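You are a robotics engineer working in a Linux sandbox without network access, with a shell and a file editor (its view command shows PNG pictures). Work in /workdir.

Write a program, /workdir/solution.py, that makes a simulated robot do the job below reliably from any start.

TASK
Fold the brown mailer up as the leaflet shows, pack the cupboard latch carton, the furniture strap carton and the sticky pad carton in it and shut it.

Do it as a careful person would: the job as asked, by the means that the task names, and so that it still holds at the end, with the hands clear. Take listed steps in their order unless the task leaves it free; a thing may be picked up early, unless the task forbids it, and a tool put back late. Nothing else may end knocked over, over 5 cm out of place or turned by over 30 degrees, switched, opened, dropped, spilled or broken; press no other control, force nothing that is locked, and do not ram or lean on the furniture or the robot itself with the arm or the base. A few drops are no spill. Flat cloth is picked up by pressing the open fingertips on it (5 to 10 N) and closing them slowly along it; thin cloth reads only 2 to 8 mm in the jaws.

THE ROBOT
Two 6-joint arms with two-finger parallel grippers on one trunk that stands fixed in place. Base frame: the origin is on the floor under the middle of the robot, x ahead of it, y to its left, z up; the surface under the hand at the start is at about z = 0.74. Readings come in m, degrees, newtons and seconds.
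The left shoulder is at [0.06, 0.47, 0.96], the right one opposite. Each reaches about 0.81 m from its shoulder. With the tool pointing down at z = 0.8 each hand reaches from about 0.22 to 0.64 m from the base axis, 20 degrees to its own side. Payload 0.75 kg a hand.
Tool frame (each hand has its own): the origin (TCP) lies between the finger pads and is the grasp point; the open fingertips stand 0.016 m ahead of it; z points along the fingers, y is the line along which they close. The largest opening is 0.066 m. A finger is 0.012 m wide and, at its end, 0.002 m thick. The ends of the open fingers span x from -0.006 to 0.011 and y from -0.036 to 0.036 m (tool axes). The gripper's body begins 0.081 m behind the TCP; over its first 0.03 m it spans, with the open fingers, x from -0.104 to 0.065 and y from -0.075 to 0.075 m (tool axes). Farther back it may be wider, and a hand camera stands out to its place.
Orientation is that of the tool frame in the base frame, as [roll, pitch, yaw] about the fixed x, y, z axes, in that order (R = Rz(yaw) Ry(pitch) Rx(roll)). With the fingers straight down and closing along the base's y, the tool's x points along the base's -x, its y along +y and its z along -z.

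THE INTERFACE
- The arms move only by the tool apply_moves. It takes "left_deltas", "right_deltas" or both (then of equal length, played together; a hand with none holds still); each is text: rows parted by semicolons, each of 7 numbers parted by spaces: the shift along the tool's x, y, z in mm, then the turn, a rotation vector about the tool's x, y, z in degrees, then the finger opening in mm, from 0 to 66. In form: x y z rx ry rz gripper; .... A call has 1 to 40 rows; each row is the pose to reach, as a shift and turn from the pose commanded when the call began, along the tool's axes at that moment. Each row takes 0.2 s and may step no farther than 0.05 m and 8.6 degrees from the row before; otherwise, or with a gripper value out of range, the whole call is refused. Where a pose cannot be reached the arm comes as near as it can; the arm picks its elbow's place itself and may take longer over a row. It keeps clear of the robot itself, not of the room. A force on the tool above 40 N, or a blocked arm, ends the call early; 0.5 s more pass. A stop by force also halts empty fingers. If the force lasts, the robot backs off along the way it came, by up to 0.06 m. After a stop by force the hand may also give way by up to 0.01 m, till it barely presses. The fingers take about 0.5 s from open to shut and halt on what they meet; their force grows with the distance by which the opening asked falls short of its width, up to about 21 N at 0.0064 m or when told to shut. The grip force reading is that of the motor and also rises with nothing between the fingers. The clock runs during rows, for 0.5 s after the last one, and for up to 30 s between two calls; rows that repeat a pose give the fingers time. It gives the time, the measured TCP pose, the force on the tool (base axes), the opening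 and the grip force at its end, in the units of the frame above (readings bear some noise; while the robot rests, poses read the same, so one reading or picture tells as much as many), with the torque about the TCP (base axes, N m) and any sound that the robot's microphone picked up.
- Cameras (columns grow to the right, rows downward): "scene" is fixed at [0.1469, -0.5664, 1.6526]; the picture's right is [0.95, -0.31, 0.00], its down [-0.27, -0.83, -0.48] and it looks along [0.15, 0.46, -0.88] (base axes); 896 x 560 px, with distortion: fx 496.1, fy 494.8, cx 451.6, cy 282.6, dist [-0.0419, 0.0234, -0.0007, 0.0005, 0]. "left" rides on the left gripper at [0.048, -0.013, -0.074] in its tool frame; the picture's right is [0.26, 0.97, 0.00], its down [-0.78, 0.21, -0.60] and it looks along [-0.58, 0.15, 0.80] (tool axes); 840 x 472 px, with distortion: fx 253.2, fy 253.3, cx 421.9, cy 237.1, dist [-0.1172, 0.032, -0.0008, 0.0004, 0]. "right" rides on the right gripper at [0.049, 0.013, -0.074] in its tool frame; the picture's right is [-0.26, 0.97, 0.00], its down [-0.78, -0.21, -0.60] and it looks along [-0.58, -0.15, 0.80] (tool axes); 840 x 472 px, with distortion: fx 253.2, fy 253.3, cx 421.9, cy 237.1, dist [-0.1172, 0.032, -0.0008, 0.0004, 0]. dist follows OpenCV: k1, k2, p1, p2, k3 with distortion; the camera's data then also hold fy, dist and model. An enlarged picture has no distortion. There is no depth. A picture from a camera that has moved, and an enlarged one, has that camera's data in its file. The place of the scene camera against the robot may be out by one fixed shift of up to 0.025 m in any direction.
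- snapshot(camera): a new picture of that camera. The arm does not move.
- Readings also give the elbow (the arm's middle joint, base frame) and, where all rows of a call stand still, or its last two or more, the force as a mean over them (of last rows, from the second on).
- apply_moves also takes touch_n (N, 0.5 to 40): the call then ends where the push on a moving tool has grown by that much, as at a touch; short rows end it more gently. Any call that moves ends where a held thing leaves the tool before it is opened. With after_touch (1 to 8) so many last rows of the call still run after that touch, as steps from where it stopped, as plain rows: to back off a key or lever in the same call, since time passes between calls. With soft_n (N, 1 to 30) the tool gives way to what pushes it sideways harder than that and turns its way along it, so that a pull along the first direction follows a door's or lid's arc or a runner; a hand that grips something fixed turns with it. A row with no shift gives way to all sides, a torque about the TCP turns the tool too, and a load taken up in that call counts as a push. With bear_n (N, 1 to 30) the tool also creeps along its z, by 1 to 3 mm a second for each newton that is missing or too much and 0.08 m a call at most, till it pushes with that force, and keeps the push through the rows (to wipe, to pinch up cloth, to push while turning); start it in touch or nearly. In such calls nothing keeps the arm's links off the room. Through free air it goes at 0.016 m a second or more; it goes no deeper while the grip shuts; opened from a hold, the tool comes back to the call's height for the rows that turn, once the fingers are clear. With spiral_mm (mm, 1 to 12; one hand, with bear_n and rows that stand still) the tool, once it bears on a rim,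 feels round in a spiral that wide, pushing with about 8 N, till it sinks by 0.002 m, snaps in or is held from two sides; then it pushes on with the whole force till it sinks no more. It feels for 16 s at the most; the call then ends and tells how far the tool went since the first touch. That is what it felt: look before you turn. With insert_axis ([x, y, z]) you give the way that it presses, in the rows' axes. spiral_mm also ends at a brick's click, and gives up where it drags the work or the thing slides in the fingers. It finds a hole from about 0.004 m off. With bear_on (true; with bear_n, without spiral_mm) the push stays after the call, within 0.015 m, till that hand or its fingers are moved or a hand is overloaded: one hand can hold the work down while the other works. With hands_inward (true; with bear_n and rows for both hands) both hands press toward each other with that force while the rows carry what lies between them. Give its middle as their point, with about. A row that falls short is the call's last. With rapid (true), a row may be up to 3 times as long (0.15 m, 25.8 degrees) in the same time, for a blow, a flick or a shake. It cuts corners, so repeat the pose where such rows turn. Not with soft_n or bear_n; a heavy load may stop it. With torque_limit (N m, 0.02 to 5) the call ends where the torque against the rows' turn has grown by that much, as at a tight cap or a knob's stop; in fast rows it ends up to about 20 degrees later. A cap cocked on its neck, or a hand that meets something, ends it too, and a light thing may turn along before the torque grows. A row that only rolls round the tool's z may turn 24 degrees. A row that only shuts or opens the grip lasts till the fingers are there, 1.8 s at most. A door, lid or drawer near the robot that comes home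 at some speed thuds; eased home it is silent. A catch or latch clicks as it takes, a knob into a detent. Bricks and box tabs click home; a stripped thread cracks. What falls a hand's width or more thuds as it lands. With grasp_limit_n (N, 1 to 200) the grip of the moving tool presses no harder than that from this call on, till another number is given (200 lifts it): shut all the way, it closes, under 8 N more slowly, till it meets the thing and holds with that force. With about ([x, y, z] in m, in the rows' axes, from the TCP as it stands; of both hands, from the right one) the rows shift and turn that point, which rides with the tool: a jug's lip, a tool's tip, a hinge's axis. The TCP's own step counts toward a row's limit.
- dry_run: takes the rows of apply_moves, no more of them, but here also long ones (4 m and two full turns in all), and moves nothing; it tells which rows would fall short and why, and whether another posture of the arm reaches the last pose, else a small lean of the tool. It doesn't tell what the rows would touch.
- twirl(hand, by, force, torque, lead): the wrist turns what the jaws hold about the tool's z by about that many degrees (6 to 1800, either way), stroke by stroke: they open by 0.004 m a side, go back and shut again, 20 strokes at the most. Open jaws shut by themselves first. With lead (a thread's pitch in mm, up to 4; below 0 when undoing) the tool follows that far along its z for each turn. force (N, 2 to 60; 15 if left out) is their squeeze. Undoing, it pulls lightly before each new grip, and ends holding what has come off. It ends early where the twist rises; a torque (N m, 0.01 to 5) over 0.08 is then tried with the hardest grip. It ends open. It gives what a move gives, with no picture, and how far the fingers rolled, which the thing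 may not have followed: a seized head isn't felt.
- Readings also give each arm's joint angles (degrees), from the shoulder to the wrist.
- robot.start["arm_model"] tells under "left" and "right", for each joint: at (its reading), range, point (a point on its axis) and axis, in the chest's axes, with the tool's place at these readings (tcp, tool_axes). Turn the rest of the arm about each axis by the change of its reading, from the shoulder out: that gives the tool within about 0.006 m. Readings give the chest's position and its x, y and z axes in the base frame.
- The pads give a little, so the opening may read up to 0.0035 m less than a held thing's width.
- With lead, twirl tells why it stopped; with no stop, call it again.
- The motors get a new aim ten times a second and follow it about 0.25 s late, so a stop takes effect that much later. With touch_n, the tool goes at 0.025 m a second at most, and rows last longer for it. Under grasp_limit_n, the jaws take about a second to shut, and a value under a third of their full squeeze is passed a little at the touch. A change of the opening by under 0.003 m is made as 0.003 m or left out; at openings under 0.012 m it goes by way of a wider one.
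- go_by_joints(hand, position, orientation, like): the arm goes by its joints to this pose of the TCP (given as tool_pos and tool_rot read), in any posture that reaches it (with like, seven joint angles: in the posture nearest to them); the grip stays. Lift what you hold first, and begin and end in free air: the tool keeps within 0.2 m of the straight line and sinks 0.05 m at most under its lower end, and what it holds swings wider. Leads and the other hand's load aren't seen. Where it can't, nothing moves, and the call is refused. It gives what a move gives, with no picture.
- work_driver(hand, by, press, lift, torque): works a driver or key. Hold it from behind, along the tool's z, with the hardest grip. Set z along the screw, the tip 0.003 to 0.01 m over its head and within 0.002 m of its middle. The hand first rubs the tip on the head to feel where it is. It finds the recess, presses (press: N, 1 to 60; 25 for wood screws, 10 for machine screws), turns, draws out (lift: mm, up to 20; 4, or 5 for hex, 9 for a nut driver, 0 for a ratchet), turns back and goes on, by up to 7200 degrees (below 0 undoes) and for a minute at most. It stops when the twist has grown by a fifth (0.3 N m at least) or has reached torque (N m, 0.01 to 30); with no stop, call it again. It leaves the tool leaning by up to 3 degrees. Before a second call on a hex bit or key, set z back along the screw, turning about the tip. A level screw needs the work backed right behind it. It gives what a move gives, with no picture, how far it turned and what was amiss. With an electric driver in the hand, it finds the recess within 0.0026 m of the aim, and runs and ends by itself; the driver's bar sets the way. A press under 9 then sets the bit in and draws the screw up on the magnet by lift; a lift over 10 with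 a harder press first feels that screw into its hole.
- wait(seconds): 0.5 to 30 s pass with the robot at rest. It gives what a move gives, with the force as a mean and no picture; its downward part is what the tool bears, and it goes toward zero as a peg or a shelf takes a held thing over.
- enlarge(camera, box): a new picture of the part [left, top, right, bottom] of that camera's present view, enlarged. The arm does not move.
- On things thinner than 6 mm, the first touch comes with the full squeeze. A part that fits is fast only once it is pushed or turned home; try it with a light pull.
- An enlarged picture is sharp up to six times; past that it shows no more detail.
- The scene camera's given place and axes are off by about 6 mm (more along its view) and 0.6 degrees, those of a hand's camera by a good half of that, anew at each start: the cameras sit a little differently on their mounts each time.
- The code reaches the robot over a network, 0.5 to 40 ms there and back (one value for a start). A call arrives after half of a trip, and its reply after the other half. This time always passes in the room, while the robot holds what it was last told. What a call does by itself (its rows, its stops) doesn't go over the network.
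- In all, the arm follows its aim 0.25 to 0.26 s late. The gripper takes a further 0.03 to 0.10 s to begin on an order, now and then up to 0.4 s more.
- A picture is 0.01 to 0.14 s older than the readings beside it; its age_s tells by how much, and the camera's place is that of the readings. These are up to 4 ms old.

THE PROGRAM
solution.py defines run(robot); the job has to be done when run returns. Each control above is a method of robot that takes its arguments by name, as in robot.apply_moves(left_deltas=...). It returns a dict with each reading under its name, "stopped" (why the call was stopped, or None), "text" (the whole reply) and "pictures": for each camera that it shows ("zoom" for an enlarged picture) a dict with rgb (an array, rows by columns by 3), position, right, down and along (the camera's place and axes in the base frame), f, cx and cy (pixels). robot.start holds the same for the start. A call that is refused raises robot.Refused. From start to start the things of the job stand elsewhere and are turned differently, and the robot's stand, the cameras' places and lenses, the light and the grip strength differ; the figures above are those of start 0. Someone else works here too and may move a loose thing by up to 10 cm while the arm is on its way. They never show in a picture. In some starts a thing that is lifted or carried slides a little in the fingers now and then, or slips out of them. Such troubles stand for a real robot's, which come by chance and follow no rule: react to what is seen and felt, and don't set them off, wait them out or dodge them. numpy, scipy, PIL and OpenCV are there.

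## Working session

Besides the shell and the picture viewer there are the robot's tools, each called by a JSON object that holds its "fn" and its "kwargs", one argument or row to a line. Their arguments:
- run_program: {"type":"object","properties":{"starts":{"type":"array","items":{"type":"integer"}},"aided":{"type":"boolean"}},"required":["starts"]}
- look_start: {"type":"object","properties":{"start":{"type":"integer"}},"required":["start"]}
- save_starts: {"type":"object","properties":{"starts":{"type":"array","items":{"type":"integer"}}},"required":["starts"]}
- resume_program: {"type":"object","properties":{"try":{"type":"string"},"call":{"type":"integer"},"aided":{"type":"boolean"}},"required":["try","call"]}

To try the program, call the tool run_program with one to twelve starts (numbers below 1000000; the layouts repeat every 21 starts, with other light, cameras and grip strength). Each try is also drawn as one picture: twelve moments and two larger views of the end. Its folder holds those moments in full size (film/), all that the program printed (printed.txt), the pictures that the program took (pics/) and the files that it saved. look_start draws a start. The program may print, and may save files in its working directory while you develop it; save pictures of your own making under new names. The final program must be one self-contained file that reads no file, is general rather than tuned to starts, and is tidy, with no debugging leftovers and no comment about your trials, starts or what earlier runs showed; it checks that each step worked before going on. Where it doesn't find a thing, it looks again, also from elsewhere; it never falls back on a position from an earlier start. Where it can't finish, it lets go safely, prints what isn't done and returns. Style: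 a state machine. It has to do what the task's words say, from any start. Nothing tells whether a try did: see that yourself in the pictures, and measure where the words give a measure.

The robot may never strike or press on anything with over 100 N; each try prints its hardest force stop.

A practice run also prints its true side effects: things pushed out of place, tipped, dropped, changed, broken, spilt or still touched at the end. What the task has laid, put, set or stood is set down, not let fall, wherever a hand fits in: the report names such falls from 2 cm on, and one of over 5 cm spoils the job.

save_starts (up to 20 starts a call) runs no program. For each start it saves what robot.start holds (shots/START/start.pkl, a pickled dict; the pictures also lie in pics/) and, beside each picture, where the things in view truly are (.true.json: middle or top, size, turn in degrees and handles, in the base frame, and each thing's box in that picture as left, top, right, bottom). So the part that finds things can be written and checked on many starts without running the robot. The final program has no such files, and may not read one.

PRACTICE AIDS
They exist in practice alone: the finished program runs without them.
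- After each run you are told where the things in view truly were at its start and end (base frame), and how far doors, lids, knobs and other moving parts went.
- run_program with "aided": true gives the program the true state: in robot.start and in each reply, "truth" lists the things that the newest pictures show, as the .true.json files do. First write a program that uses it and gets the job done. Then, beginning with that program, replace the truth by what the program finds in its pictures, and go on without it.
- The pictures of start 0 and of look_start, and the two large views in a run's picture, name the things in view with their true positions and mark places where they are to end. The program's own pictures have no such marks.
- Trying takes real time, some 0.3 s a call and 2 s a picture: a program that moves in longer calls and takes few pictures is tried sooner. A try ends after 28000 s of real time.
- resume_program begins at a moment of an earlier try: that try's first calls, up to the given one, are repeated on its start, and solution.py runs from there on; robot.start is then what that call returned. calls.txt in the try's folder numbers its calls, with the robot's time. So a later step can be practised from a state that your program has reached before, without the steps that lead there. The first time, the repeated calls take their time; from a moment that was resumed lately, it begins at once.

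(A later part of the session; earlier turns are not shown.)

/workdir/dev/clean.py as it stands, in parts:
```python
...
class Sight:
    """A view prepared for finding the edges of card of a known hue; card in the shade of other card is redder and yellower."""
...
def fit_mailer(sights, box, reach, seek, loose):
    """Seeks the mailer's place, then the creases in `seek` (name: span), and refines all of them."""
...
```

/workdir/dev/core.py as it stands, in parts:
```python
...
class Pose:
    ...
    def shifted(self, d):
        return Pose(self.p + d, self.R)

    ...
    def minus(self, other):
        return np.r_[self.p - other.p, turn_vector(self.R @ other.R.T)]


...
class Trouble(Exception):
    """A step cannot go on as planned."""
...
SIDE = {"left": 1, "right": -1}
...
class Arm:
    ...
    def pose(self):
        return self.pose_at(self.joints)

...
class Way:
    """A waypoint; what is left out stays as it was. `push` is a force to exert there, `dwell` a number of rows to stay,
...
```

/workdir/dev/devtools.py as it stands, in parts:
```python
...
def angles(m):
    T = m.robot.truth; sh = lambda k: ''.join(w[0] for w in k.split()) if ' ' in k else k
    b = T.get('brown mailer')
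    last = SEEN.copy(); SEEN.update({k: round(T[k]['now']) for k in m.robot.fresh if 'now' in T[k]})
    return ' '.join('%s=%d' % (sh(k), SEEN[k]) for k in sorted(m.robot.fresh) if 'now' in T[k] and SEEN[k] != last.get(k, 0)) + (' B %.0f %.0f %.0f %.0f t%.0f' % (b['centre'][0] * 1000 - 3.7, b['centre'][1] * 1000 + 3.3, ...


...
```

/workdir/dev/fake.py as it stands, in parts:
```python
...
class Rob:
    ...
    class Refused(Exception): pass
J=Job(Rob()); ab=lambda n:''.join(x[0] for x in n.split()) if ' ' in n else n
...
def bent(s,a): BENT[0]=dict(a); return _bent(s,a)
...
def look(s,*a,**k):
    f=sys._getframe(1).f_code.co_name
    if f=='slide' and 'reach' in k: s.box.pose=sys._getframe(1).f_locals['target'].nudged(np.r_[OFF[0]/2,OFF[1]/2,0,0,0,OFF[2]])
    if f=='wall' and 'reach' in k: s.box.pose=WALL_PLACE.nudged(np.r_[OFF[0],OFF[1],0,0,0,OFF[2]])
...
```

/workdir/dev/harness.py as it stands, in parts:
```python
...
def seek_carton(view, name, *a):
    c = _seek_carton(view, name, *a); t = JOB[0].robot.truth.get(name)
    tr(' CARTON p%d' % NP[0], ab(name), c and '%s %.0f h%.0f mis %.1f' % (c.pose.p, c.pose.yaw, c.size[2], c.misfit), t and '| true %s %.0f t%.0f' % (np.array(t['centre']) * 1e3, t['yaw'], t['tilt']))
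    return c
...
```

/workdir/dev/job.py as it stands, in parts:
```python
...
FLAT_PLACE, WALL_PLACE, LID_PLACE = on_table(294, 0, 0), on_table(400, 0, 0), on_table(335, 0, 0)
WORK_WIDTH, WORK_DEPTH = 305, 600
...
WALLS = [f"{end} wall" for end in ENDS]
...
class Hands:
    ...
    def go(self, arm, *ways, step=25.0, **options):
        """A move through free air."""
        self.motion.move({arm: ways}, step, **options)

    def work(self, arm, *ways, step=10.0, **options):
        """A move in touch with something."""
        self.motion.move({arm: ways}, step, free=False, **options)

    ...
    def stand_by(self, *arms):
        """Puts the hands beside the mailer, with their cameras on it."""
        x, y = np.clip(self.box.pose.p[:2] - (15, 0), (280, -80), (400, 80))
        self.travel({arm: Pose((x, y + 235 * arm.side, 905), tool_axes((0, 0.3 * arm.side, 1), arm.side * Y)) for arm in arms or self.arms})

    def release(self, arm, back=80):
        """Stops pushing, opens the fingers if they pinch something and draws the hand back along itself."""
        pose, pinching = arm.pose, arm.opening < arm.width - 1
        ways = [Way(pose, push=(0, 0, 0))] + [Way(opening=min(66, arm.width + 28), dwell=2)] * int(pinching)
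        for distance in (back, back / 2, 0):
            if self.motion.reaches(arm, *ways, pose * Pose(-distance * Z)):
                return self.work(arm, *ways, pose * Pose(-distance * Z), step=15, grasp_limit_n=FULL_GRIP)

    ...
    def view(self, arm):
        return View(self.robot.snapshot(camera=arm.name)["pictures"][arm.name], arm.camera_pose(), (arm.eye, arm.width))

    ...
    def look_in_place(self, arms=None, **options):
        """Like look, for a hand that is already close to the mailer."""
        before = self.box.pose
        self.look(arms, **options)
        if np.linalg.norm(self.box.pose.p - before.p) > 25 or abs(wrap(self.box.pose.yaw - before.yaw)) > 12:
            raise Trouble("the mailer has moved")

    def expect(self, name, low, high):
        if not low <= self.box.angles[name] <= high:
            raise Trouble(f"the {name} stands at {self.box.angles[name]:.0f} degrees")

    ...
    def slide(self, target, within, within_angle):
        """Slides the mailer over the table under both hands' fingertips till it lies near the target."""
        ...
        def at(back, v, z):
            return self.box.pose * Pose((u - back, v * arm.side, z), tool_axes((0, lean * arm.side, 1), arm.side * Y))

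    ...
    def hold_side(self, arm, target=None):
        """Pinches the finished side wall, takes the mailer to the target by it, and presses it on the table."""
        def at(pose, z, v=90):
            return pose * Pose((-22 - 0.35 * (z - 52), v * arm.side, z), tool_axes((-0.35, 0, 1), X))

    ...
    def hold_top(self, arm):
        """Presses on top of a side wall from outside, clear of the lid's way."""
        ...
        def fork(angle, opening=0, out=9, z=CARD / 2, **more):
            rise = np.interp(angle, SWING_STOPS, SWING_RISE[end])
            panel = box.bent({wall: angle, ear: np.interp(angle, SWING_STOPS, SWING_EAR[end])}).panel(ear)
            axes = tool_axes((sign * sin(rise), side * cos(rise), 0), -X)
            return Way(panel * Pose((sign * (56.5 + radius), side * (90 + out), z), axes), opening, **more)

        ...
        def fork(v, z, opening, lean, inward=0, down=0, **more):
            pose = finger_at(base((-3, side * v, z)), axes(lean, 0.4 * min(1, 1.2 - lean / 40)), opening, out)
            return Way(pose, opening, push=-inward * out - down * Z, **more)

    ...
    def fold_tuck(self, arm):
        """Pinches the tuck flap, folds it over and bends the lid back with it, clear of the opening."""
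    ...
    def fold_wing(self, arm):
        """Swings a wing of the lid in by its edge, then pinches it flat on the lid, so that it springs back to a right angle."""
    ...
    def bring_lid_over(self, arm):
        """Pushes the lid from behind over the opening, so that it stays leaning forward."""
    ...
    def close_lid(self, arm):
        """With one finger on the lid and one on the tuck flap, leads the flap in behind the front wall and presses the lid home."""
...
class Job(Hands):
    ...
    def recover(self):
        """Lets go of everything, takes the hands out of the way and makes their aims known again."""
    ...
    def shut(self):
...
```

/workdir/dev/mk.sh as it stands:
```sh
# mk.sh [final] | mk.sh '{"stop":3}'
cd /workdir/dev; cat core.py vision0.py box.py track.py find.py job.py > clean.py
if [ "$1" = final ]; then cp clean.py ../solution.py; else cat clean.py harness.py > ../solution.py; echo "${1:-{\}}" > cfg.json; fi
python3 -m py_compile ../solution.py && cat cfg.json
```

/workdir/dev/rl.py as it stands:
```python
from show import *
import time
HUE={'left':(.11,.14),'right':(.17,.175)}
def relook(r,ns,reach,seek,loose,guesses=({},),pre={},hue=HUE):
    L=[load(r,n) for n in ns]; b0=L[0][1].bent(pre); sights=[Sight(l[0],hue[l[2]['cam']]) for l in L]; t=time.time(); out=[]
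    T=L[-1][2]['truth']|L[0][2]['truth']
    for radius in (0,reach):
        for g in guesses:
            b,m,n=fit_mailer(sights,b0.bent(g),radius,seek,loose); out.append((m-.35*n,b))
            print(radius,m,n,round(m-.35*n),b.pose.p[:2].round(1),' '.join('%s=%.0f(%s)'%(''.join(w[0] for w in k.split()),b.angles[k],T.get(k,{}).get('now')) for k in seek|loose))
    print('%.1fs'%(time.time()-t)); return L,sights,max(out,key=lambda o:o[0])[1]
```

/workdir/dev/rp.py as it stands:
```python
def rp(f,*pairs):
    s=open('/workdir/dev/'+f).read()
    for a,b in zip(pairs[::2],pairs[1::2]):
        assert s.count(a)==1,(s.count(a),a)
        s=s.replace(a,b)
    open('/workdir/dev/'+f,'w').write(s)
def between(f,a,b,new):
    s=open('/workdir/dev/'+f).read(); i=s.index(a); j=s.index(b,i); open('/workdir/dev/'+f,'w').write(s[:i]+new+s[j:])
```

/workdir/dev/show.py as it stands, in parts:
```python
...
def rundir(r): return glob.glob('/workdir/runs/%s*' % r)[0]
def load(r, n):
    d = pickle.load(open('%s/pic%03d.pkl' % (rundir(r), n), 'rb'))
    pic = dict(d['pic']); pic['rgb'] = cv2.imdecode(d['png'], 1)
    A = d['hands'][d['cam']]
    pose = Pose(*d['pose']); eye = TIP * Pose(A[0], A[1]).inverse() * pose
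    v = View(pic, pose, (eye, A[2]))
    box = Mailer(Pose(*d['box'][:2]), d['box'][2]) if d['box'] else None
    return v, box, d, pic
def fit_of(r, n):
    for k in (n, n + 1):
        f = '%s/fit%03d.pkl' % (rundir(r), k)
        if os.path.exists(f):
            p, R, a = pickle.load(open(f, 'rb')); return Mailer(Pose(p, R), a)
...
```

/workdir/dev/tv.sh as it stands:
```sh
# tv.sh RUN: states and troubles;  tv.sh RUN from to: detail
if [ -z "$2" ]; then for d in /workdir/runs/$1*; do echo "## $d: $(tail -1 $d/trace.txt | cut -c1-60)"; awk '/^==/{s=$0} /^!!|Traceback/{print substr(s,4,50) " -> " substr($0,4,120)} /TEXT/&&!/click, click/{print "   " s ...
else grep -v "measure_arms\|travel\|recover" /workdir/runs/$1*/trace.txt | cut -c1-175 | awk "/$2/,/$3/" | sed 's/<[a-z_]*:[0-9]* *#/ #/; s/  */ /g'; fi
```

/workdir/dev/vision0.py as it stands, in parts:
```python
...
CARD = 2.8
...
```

View /workdir/v/a.png

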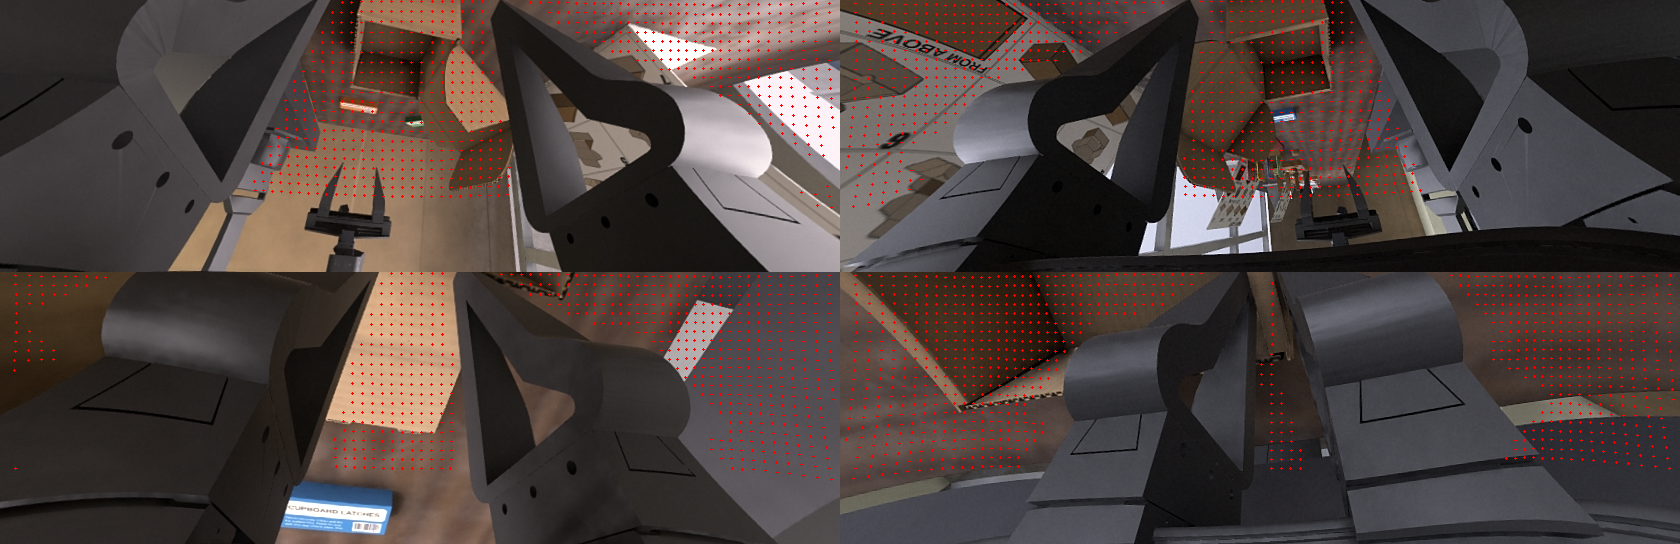

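```bash
cd /workdir/dev; W="put_in lies_inside travel set_down approach hold_top bring_lid_over close_lid release" python3 fake.py 6 2>&1 | sed -n '/== fold the tuck/,$p'; cat > wh.py <<'EOF'
import sys,glob,pickle,numpy as np
last=None
for f in sorted(glob.glob('/workdir/runs/%s/pic*.pkl'%sys.argv[1])):
    t=pickle.load(open(f,'rb'))['truth'].get(sys.argv[2])
    if t and (last is None or abs(t['now']-last)>2.5): print(f[-7:-4],t['now'],end='; '); last=t['now']
print()
EOF
for s in 0 6 12 13; do python3 wh.py 065_start$s "right lid wing"; python3 wh.py 065_start$s "left lid wing"; done; grep -n "p14[0-9]\|p15[0-9]\|== pack" ../runs/065_start6/trace.txt | cut -c1-60
```

```text
== fold the tuck flap
== fold the left wing
== fold the right wing
== pack the cupboard latch carton
  ! set_down:2<put_in:14 l rail/lid=4
  ! set_down:3<put_in:14 l rail/lid=4
== pack the furniture strap carton
== pack the sticky pad carton
== shut the lid
005 0.0; 122 89.8; 
003 0.0; 085 -4.8; 091 -1.5; 116 89.7; 
001 0.0; 131 89.7; 138 93.8; 153 73.8; 162 79.9; 167 87.4; 172 92.4; 
003 0.0; 085 -6.4; 087 -9.7; 091 -1.5; 111 89.6; 118 93.8; 125 96.6; 
005 0.0; 117 89.8; 
001 0.0; 085 -5.3; 091 -1.5; 111 89.8; 
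001 0.0; 116 89.8; 
005 0.0; 084 -5.0; 090 -1.5; 110 90.0; 
438:== pack the cupboard latch carton  ck12_490.pkl t845 rea
440: CARTON p140 clc [425.4 345.6 740. ] 180 h17 mis 0.9 | t
446: LOOK put_in:11<pack:9 p142 [337.2   0.4] 0.8 221/353 22
453: CARTON p143 clc [340.3  -2.  738.7] 91 h17 mis 0.9 | tr
456:== pack the furniture strap carton  ck13_512.pkl t878 re
458: CARTON p144 fsc [ 291.2 -341.7  740. ] 0 h16 mis 1.2 | 
464: LOOK put_in:11<pack:9 p146 [340.2  -2.4] -1.1 233/353 2
471: CARTON p147 fsc [342.    2.1 756.9] 89 h16 mis 0.7 | tr
474:== pack the sticky pad carton  ck14_535.pkl t909 real107
476: CARTON p148 spc [ 464.9 -385.4  740. ] 45 h16 mis 0.8 |
486:== pack the sticky pad carton  ck14_549.pkl t931 real108
487: LOOK pack:3 p151 [341.2  -0.4] 1.2 372/528 372/528 | dB
489: CARTON p152 spc None | true [ 506. -308.  748.] 46 t0
491: CARTON p153 spc [ 505.3 -306.3  740. ] 46 h16 mis 0.8 |
493: CARTON p154 spc [ 505.7 -306.   740. ] 46 h16 mis 0.9 |
499: LOOK put_in:11<pack:9 p156 [346.2  -6.1] 3.2 206/329 20
506: CARTON p157 spc [347.8   0.9 772.1] 93 h16 mis 0.4 | tr
510: LOOK shut:1 p159 [345.   -5.8] 3.1 348/556 358/556 | dB
```

```bash
cd /workdir/dev; sh tv.sh 065_start0 '== fold the front wall ' '!!' | cut -c1-130 | head -32 | tail -12; echo; sh tv.sh 065_start13 '== fold the back wall ' '!!' | cut -c1-130 | head -40 | tail -14; grep -h "hold_base:8\|swing_wall:4[0-9]" ../runs/065_start{3,6,9,12}/trace.txt | grep " r tip" | sed 's/<[a-z_]*:[0-9]* *#/ #/; s/  */ /g' | awk '{print $1,$(NF-3),$(NF-2),$(NF-1)}' | tr '\n' ';'
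```

```text
 swing_wall:30 #161 l tip [-102. 95. 9.5] err [ 1.5 -0.8 1.2] F [ 2 -8 0] w2.0
 swing_wall:32 #162 l tip [-55. 100.3 45.6] err [ 1.5 1.3 -2.8] F [-2 2 -6] w2.3
 swing_wall:41 #163 l tip [-52.7 100.2 45.4] err [ 2.6 1.2 -0.2] F [-4 3 15] w2.3
 lift_off:2 #164 r tip [-21.9 -16.8 103.2] err [ 2.5 1.8 -0.5] F [ 0 1 -4] w0.0
 swing_wall:44 #165 r tip [ 0. -209.3 14.6] err [0. 0.7 3.8] F [-3 -2 2] w0.0
 swing_wall:45 #166 r tip [ 2.2 -209.2 4.7] err [2.2 0.8 1.9] F [-10 -6 31] w0.0
 swing_wall:46 #167 l tip [-26.6 97.1 38.5] err [3.3 1. 1.2] F [-3 3 11] w2.0
 swing_wall:47 #168 l tip [-20.9 95.3 31.9] err [1.1 0.2 2.1] F [-7 6 26] w2.3
 TEXT stopped in row 3 (right hand): the force on the tool passed its limit at 42 N (the readings are from after the stop); the co
 swing_wall:49 #169 l tip [-21.7 95.3 35.3] err [0. 0. 0.] F [-4 3 2] w2.0
!! a move ended early: stopped in row 3 (right hand): the force on the tool passed its limit at 42 N (the readings are from after 
== fold the front wall ck04_177.pkl t259 real314

 swing_wall:41 #139 l tip [ 58.5 101.9 49.4] err [ 3.2 2.9 -0.3] F [ 5 -4 10] w2.5
 lift_off:2 #140 r tip [-25.9 -15.6 100. ] err [-2.4 -0.6 -3.5] F [ 1 1 -3] w0.0
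 swing_wall:44 #141 r tip [ -1.1 -208.8 13.6] err [-1.1 1.2 2.8] F [-2 -1 2] w0.0
 swing_wall:45 #142 r tip [ 1.8 -208.9 4.8] err [1.8 1.1 2. ] F [-9 -8 33] w0.0
 swing_wall:46 #143 l tip [27.9 97.2 42. ] err [0.6 1.6 1.5] F [ 7 -3 6] w2.0
 swing_wall:47 #144 l tip [22.7 95.5 37.7] err [4. 1.3 5.2] F [ 7 -6 14] w2.5
 TEXT stopped in row 7 (right hand): the force on the tool passed its limit at 43 N (the readings are from after the stop); the co
 swing_wall:49 #145 l tip [23.8 95.1 38.6] err [0. 0. 0.] F [4 0 5] w2.0
!! a move ended early: stopped in row 7 (right hand): the force on the tool passed its limit at 43 N (the readings are from after 
== fold the back wall ck03_153.pkl t215 real249
 LOOK wall:3 p52 [356.4 2.2] -0.3 518/708 618/771 | dB 3.4 4.2 0.7 z1 t0 lbe=-1(-29) rbe=-6(-4) (2s)
== fold the front wall ck04_155.pkl t215 real253
 LOOK wall:3 p54 [356.3 2.3] -0.3 608/770 608/770 | dB 3.3 4.3 0.7 z1 t0 lfe=1(1) lbe=-1(-29) (2s)
 slide:18 #158 l tip [ -4. 186.9 75.1] err [-4. -3.1 2.3] F [-3 2 0] w63.5
hold_base:8 [-3 -7 29];lift_off:2 0 1 -3];swing_wall:44 [-3 -2 2];swing_wall:45 [-6 -6 29];hold_base:8 [-6 -9 30];lift_off:2 1 1 -3];swing_wall:44 [-3 -2 2];swing_wall:45 [-6 -3 24];hold_base:8 2 2 26];hold_base:8 1 1 31];lift_off:2 1 0 -3];swing_wall:44 [-2 -3 3];swing_wall:45 [-2 -1 23];hold_base:8 [-3 -4 28];lift_off:2 1 1 -4];swing_wall:44 [-3 -2 2];swing_wall:45 1 2 16];hold_base:8 [-1 -3 30];hold_base:8 [-1 -5 28];hold_base:8 [-1 -1 31];lift_off:2 0 1 -3];swing_wall:44 [-3 -2 1];swing_wall:45 [-4 -3 26];hold_base:8 1 2 29];lift_off:2 1 1 -3];swing_wall:44 [-3 -1 2];swing_wall:45 2 3 19];hold_base:8 [-7 -7 28];hold_base:8 [-2 -4 28];lift_off:2 1 1 -3];swing_wall:44 [-3 -2 2];swing_wall:45 2 1 20];hold_base:8 [-1 -1 26];lift_off:2 1 0 -3];swing_wall:44 [-3 -2 2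];swing_wall:45 0 2 18];hold_base:8 [-2 -2 27];hold_base:8 [-1 -2 28];
```

```bash
cd /workdir/dev; cat > t1.py <<'EOF'
from rl import *
import re
for r in ('065_start0','065_start6','065_start12','065_start13'):
    for l in open(rundir(r)+'/trace.txt'):
        m=re.match(r' LOOK (wing:8|shut:1|shut:5) p(\d+)',l)
        if m:
            n=int(m[2]); hue=pickle.load(open('%s/arg%03d.pkl'%(rundir(r),n),'rb'))[2]
            L=[load(r,k) for k in (n-1,n)]; S=[Sight(l[0],hue[l[2]['cam']]) for l in L]; T=L[0][2]['truth']|L[1][2]['truth']; b=fit_of(r,n)
            pre={'tuck flap':75}|{k:88 for k in b.angles if 'wing' in k and b.angles[k]>40}
            b,mm,nn=fit_mailer(S,b.bent(pre),0,{k:(36 if k=='tuck flap' else 27) for k in pre},{'lid':3})
            print(r[4:],m[1],n,mm,nn,' '.join('%s=%.0f(%s)'%(''.join(w[0] for w in k.split()),b.angles[k],T.get(k,{}).get('now')) for k in list(pre)+['lid']))
EOF
python3 t1.py
```

```text
start0 wing:8 117 491 675 tf=65(None) llw=91(89.7) l=-41(None)
start0 wing:8 123 575 711 tf=65(None) llw=92(89.5) rlw=92(89.8) l=-39(None)
start0 shut:1 137 530 680 tf=65(None) llw=92(89.7) rlw=91(89.9) l=-38(None)
start0 shut:5 141 269 398 tf=64(64.3) llw=108(89.6) rlw=90(89.8) l=42(39.6)
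start0 shut:1 144 344 461 tf=58(None) llw=107(89.7) rlw=92(89.6) l=37(None)
start0 shut:5 148 286 420 tf=58(59.0) llw=113(89.7) rlw=90(89.6) l=45(41.8)
start0 shut:1 151 454 547 tf=58(None) llw=91(89.6) rlw=95(89.4) l=33(None)
start0 shut:5 155 338 418 tf=57(58.4) llw=89(89.6) rlw=97(89.4) l=46(43.5)
start6 wing:8 112 455 643 tf=65(None) llw=91(89.6) l=-42(None)
start6 wing:8 119 506 648 tf=65(None) llw=95(93.8) l=-40(None)
start6 wing:8 126 471 643 tf=65(None) llw=98(96.6) l=-41(None)
start6 wing:8 132 531 675 tf=65(None) llw=98(96.5) rlw=89(89.7) l=-41(None)
start6 wing:8 139 526 674 tf=64(None) llw=98(96.3) rlw=93(93.8) l=-38(None)
start6 shut:1 159 522 681 tf=65(None) llw=99(96.6) rlw=74(73.9) l=-40(None)
start6 shut:5 163 249 318 tf=65(64.1) llw=95(96.5) rlw=80(79.9) l=8(6.0)
start6 shut:1 166 409 511 tf=63(64.1) llw=95(96.5) rlw=82(79.9) l=8(5.8)
start6 shut:5 170 304 365 tf=63(64.1) llw=95(96.4) rlw=93(88.9) l=41(39.1)
start6 shut:1 173 492 651 tf=52(52.7) llw=95(96.4) rlw=94(92.4) l=34(33.3)
start12 wing:8 112 487 687 tf=66(None) llw=92(89.8) l=-41(None)
start12 wing:8 118 529 719 tf=66(None) llw=91(89.6) rlw=90(89.8) l=-42(None)
start13 wing:8 111 493 718 tf=67(None) llw=91(90.0) l=-40(None)
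start13 wing:8 117 564 773 tf=67(None) llw=91(89.9) rlw=91(89.8) l=-41(None)
start13 shut:1 138 570 776 tf=67(None) llw=91(90.0) rlw=91(89.9) l=-41(None)
start13 shut:5 142 263 392 tf=65(65.8) llw=105(90.0) rlw=95(89.8) l=43(40.8)
```

```bash
cd /workdir/dev; cat > e.py <<'EOF'
from rp import *
rp('core.py','import copy\n','import collections\n',
'''    """A step cannot go on as planned."""
''','''    """A step cannot go on as planned; `redo` names an earlier state whose result has not held."""

    def __init__(self, what, redo=None):
        super().__init__(what)
        self.redo = redo
''')
rp('job.py','WORK_WIDTH, WORK_DEPTH = 305, 600','WORK_WIDTH, WORK_DEPTH = 320, 600',
'''    def pinch(self, arm, way,''','''    def bear_down(self, arm, force):
        """Presses down till about this force is read, the joints' friction included."""
        self.work(arm, Way(push=(10 - force) * Z))
        lacking = force - np.linalg.norm(arm.force)
        if abs(lacking) > 2:
            self.work(arm, Way(push=self.motion.push[arm.name] - np.clip(lacking, -10, 8) * Z))

    def pinch(self, arm, way,''',
'''    def expect(self, name, low, high):
        if not low <= self.box.angles[name] <= high:
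            raise Trouble(f"the {name} stands at {self.box.angles[name]:.0f} degrees")''',
'''    def expect(self, name, low, high, redo=None):
        if not low <= self.box.angles[name] <= high:
            raise Trouble(f"the {name} stands at {self.box.angles[name]:.0f} degrees", redo)''',
'''        for _ in range(6):
            start = self.box.pose
            d = target.minus(start)
            if np.linalg.norm(d[:2]) < within and abs(d[5]) < within_angle:''','''        for slack in (1, 1, 1.3, 1.6, 2, 2):
            start = self.box.pose
            d = target.minus(start)
            if np.linalg.norm(d[:2]) < slack * within and abs(d[5]) < slack * within_angle:''',
'def hold_base(self, arm, u, v, force=18, lean=0.2):','def hold_base(self, arm, u, v, lean=0.2):',
'''        self.work(arm, Way(at(0, v, CARD), step=4), Way(push=-force * Z))
''','''        self.work(arm, at(0, v, CARD), step=4)
        self.bear_down(arm, 26)
''',
'''        self.work(arm, Way(push=-18 * Z))
        self.box.angles.update(dict.fromkeys(WALLS, 84.0))''','''        self.bear_down(arm, 26)
        self.box.angles.update(dict.fromkeys(WALLS, 84.0))''',
'''            self.box.pose = target
        self.work(arm, Way(push=-12 * Z))''','''            self.box.pose = target
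        self.bear_down(arm, 22)''',
'''        self.work(arm, Way(at(90.5, 71), step=4), Way(push=-15 * Z))''','''        self.work(arm, at(90.5, 71), step=4)
        self.bear_down(arm, 22)''',
'''        self.work(holder, Way(on_flap, step=4), Way(push=-16 * Z))''','''        self.work(holder, on_flap, step=4)
        self.bear_down(holder, 24)''',
'''        self.go(arm, fork(lid, tuck, off=25, roomy=True), fork(lid, tuck, off=5))
        self.work(arm, fork(lid + 4, tuck + 6, (0.5, 0.5)), step=8)
        self.work(arm, fork(43, 90, (1, 2)), fork(45, 105, (1, 3)), fork(46, 120, (1.2, 4), dwell=1), step=8)
        self.work(arm, fork(56, 120, (1.6, 4)), step=8)
        self.work(arm, fork(67, 114, (2, 3.5)), step=8)
        self.work(arm, fork(67, 104, (2, 1.5)), fork(68, 100, (2, 0), 30, spread=True), step=8)
        box.angles.update({"lid": 90.0, "tuck flap": 90.0})
''','''        if lid < 62:
            self.go(arm, Way(fork(lid, tuck, off=25).pose.shifted(30 * Z), 66, roomy=True), fork(lid, tuck, off=25), fork(lid, tuck, off=5))
            self.work(arm, fork(lid + 4, tuck + 6, (0.5, 0.5)), step=8)
            self.work(arm, fork(43, 90, (1, 2)), fork(45, 105, (1, 3)), fork(46, 120, (1.2, 4), dwell=1), step=8)
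            self.work(arm, fork(56, 120, (1.6, 4)), step=8)
            self.work(arm, fork(67, 114, (2, 3.5)), step=8)
            self.work(arm, fork(67, 104, (2, 1.5)), fork(68, 100, (2, 0), 30, spread=True), step=8)
        else:
            self.go(arm, fork(lid, 90, on_lid=25, off=50, spread=True, roomy=True))
        box.angles.update({"lid": 90.0, "tuck flap": 90.0})
''',
'''        seen = seek_carton(self.view(arm), name, floor, 3)
''','''        seen = seek_carton(self.view(arm), name, floor, 3)
        self.stand_by(arm)
''',
'''        self.to_do, self.failures = list(self.states), 0

    def run(self):
        while self.to_do and self.failures < self.TRIES:''','''        self.to_do, self.failed = list(self.states), collections.Counter()

    @property
    def failures(self):
        """How often the present state has failed."""
        return self.failed[self.to_do[0]]

    def run(self):
        while self.to_do and self.failures < self.TRIES:''',
'''            self.failures += 1
            self.recover()
        else:
            self.to_do, self.failures = self.to_do[1:], 0''','''            self.failed[state] += 1
            self.recover()
            if getattr(trouble, "redo", None):
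                self.to_do.insert(0, trouble.redo)
        else:
            self.to_do.pop(0)''',
'self.slide(WALL_PLACE, 30, 9)','self.slide(WALL_PLACE, 24, 5)',
'self.slide(FLAT_PLACE, 22, 9)','self.slide(FLAT_PLACE, 22, 7)',
'self.slide(FLAT_PLACE, 16, 7)','self.slide(FLAT_PLACE, 16, 5)',
'''        self.look()
        self.slide(WALL_PLACE, 35, 10)''','''        self.look()
        self.slide(WALL_PLACE, 24, 5)''',
'''                self.slide(WALL_PLACE, 35, 10)''','''                self.slide(WALL_PLACE, 30, 7)''',
'''        self.hold_side(self.right, LID_PLACE)
        self.look_in_place(seek={"lid": 12})
        self.fold_tuck(self.left)
        self.stand_by(self.left)
        self.look_in_place(seek={"lid": 25, "tuck flap": 30})
        self.release(self.right, 70)
        self.stand_by(self.right)
''','''        self.look(seek={"lid": 30, "tuck flap": 45 if self.failures else 12})
        self.hold_side(self.right, LID_PLACE)
        self.look_in_place(loose={"lid": 4})
        self.fold_tuck(self.left)
        self.stand_by(self.left)
        self.release(self.right, 70)
        self.stand_by(self.right)
        self.look(seek={"lid": 25, "tuck flap": 36})
''',
'''        self.hold_side(holder, LID_PLACE)
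        self.look_in_place(loose={"lid": 3})
        self.fold_wing(arm)
''','''        creases = dict(seek={name: 27}, loose={"lid": 3}, guesses=[{name: angle} for angle in (88, 44, 0)])
        self.look(**creases)
        if self.box.angles[name] > 85:
            return
        self.hold_side(holder, LID_PLACE)
        self.look_in_place(loose={"lid": 1.5})
        self.fold_wing(arm)
''','''        self.look(seek={name: 90}, loose={"lid": 3})
        self.expect(name, 78, 110)''','''        self.look(**creases)
        self.expect(name, 83, 110)''',
'''        self.packed.append(name)
        self.stand_by()
''','''        self.packed.append(name)
''')
between('job.py','    def shut(self):','def run(robot):','''    def shut(self):
        wings = [f"{side} lid wing" for side in SIDE]
        if self.failures:
            self.look(seek={"lid": 18, "tuck flap": 24}, guesses=[{"lid": angle, "tuck flap": 70} for angle in (-35, 0, 35, 70)])
        if self.box.angles["lid"] < -25:
            self.look(seek=dict.fromkeys(wings, 21), loose={"lid": 3, "tuck flap": 3})
            for side, wing in zip(SIDE, wings):
                self.expect(wing, 82, 115, redo=f"fold the {side} wing")
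        self.hold_top(self.right)
        if self.box.angles["lid"] < 30:
            self.bring_lid_over(self.left)
            self.stand_by(self.left)
            self.look_in_place(seek={"lid": 21, "tuck flap": 18})
        self.close_lid(self.left)
        self.stand_by(self.left)
        self.release(self.right)
        self.stand_by(self.right)
        self.robot.wait(seconds=10)
        self.look(seek={"lid": 30, "tuck flap": 30})
        self.expect("lid", 87, 96)
        self.expect("tuck flap", 75, 130)


''')
rp('harness.py','J.__dict__.update(d); J.failures = 0',"d.pop('failures', 0); J.__dict__.update(d); J.failed.clear()")
EOF
python3 e.py; grep -n "copy\." *.py | grep -v "^clean\|bak" | head; W="close_lid travel bring_lid_over" python3 fake.py 6 2>&1 | tail -22
```

```text
vision0.py:145:    view = copy.copy(views[0])
== fold the back wall
== fold the front wall
== fold the left ears
== fold the right ears
== fold the right side
== fold the left side
== fold the tuck flap
== fold the left wing
== fold the right wing
== pack the cupboard latch carton
== pack the furniture strap carton
== pack the sticky pad carton
== shut the lid
Traceback (most recent call last):
  File "/workdir/dev/fake.py", line 83, in <module>
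    try: step()
         ~~~~^^
  File "/workdir/dev/fake.py", line 82, in step
    def step(): a(*b)
                ~^^^^
  File "clean.py", line 1857, in shut
AttributeError: 'Rob' object has no attribute 'wait'
```

```bash
cd /workdir/dev; cat > e.py <<'EOF'
from rp import *
rp('core.py','import collections\n','import collections\nimport copy\n')
between('job.py','''        self.look(**creases)
        if self.box.angles[name] > 85:''','''        self.expect(name, 83, 110)''','''        if self.failures:
            self.look(**creases)
        if self.box.angles[name] < 83:
            self.hold_side(holder, LID_PLACE)
            self.look_in_place(loose={"lid": 1.5})
            self.fold_wing(arm)
            self.stand_by(arm)
            self.release(holder, 70)
            self.stand_by(holder)
            self.look(**creases)
''')
rp('fake.py','    class Refused(Exception): pass','    class Refused(Exception): pass\n    def wait(s,**k): pass')
EOF
python3 e.py; for l in 0 5 6 13 15 17; do W="close_lid travel bring_lid_over" python3 fake.py $l 2>&1 | grep -v "^==\|sights" | tr '\n' ';'; echo; done; LOW=1 python3 fake.py 0 99 0 -15 4 | grep "^low\|FAIL"; sh mk.sh '{"tries":3}'
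```

```text
  parked clc [304. 376.] -> [305. 360.] True;  parked spc [ 483. -263.] -> [ 485. -356.] True;
  parked clc [341. 345.] -> [335. 360.] True;  parked fsc [ 295. -305.] -> [ 290. -358.] True;  parked spc [ 515. -247.] -> [ 515. -356.] True;
  parked clc [428. 332.] -> [425. 360.] True;  parked fsc [ 326. -365.] -> [ 320. -358.] True;
  parked fsc [ 257. -316.] -> [ 290. -358.] True;  parked spc [ 520. -302.] -> [ 515. -356.] True;
  parked clc [265. 318.] -> [290. 360.] True;
  parked clc [311. 303.] -> [305. 360.] True;  parked spc [ 534. -287.] -> [ 515. -356.] True;  parked fsc [ 304. -263.] -> [ 305. -358.] True;
low (array([ 320., -320.,  765.]), 'fold_ear:12<ears:8')
low (array([ 329., -315.,  762.]), 'fold_ear:14<ears:8')
{"tries":3}
```

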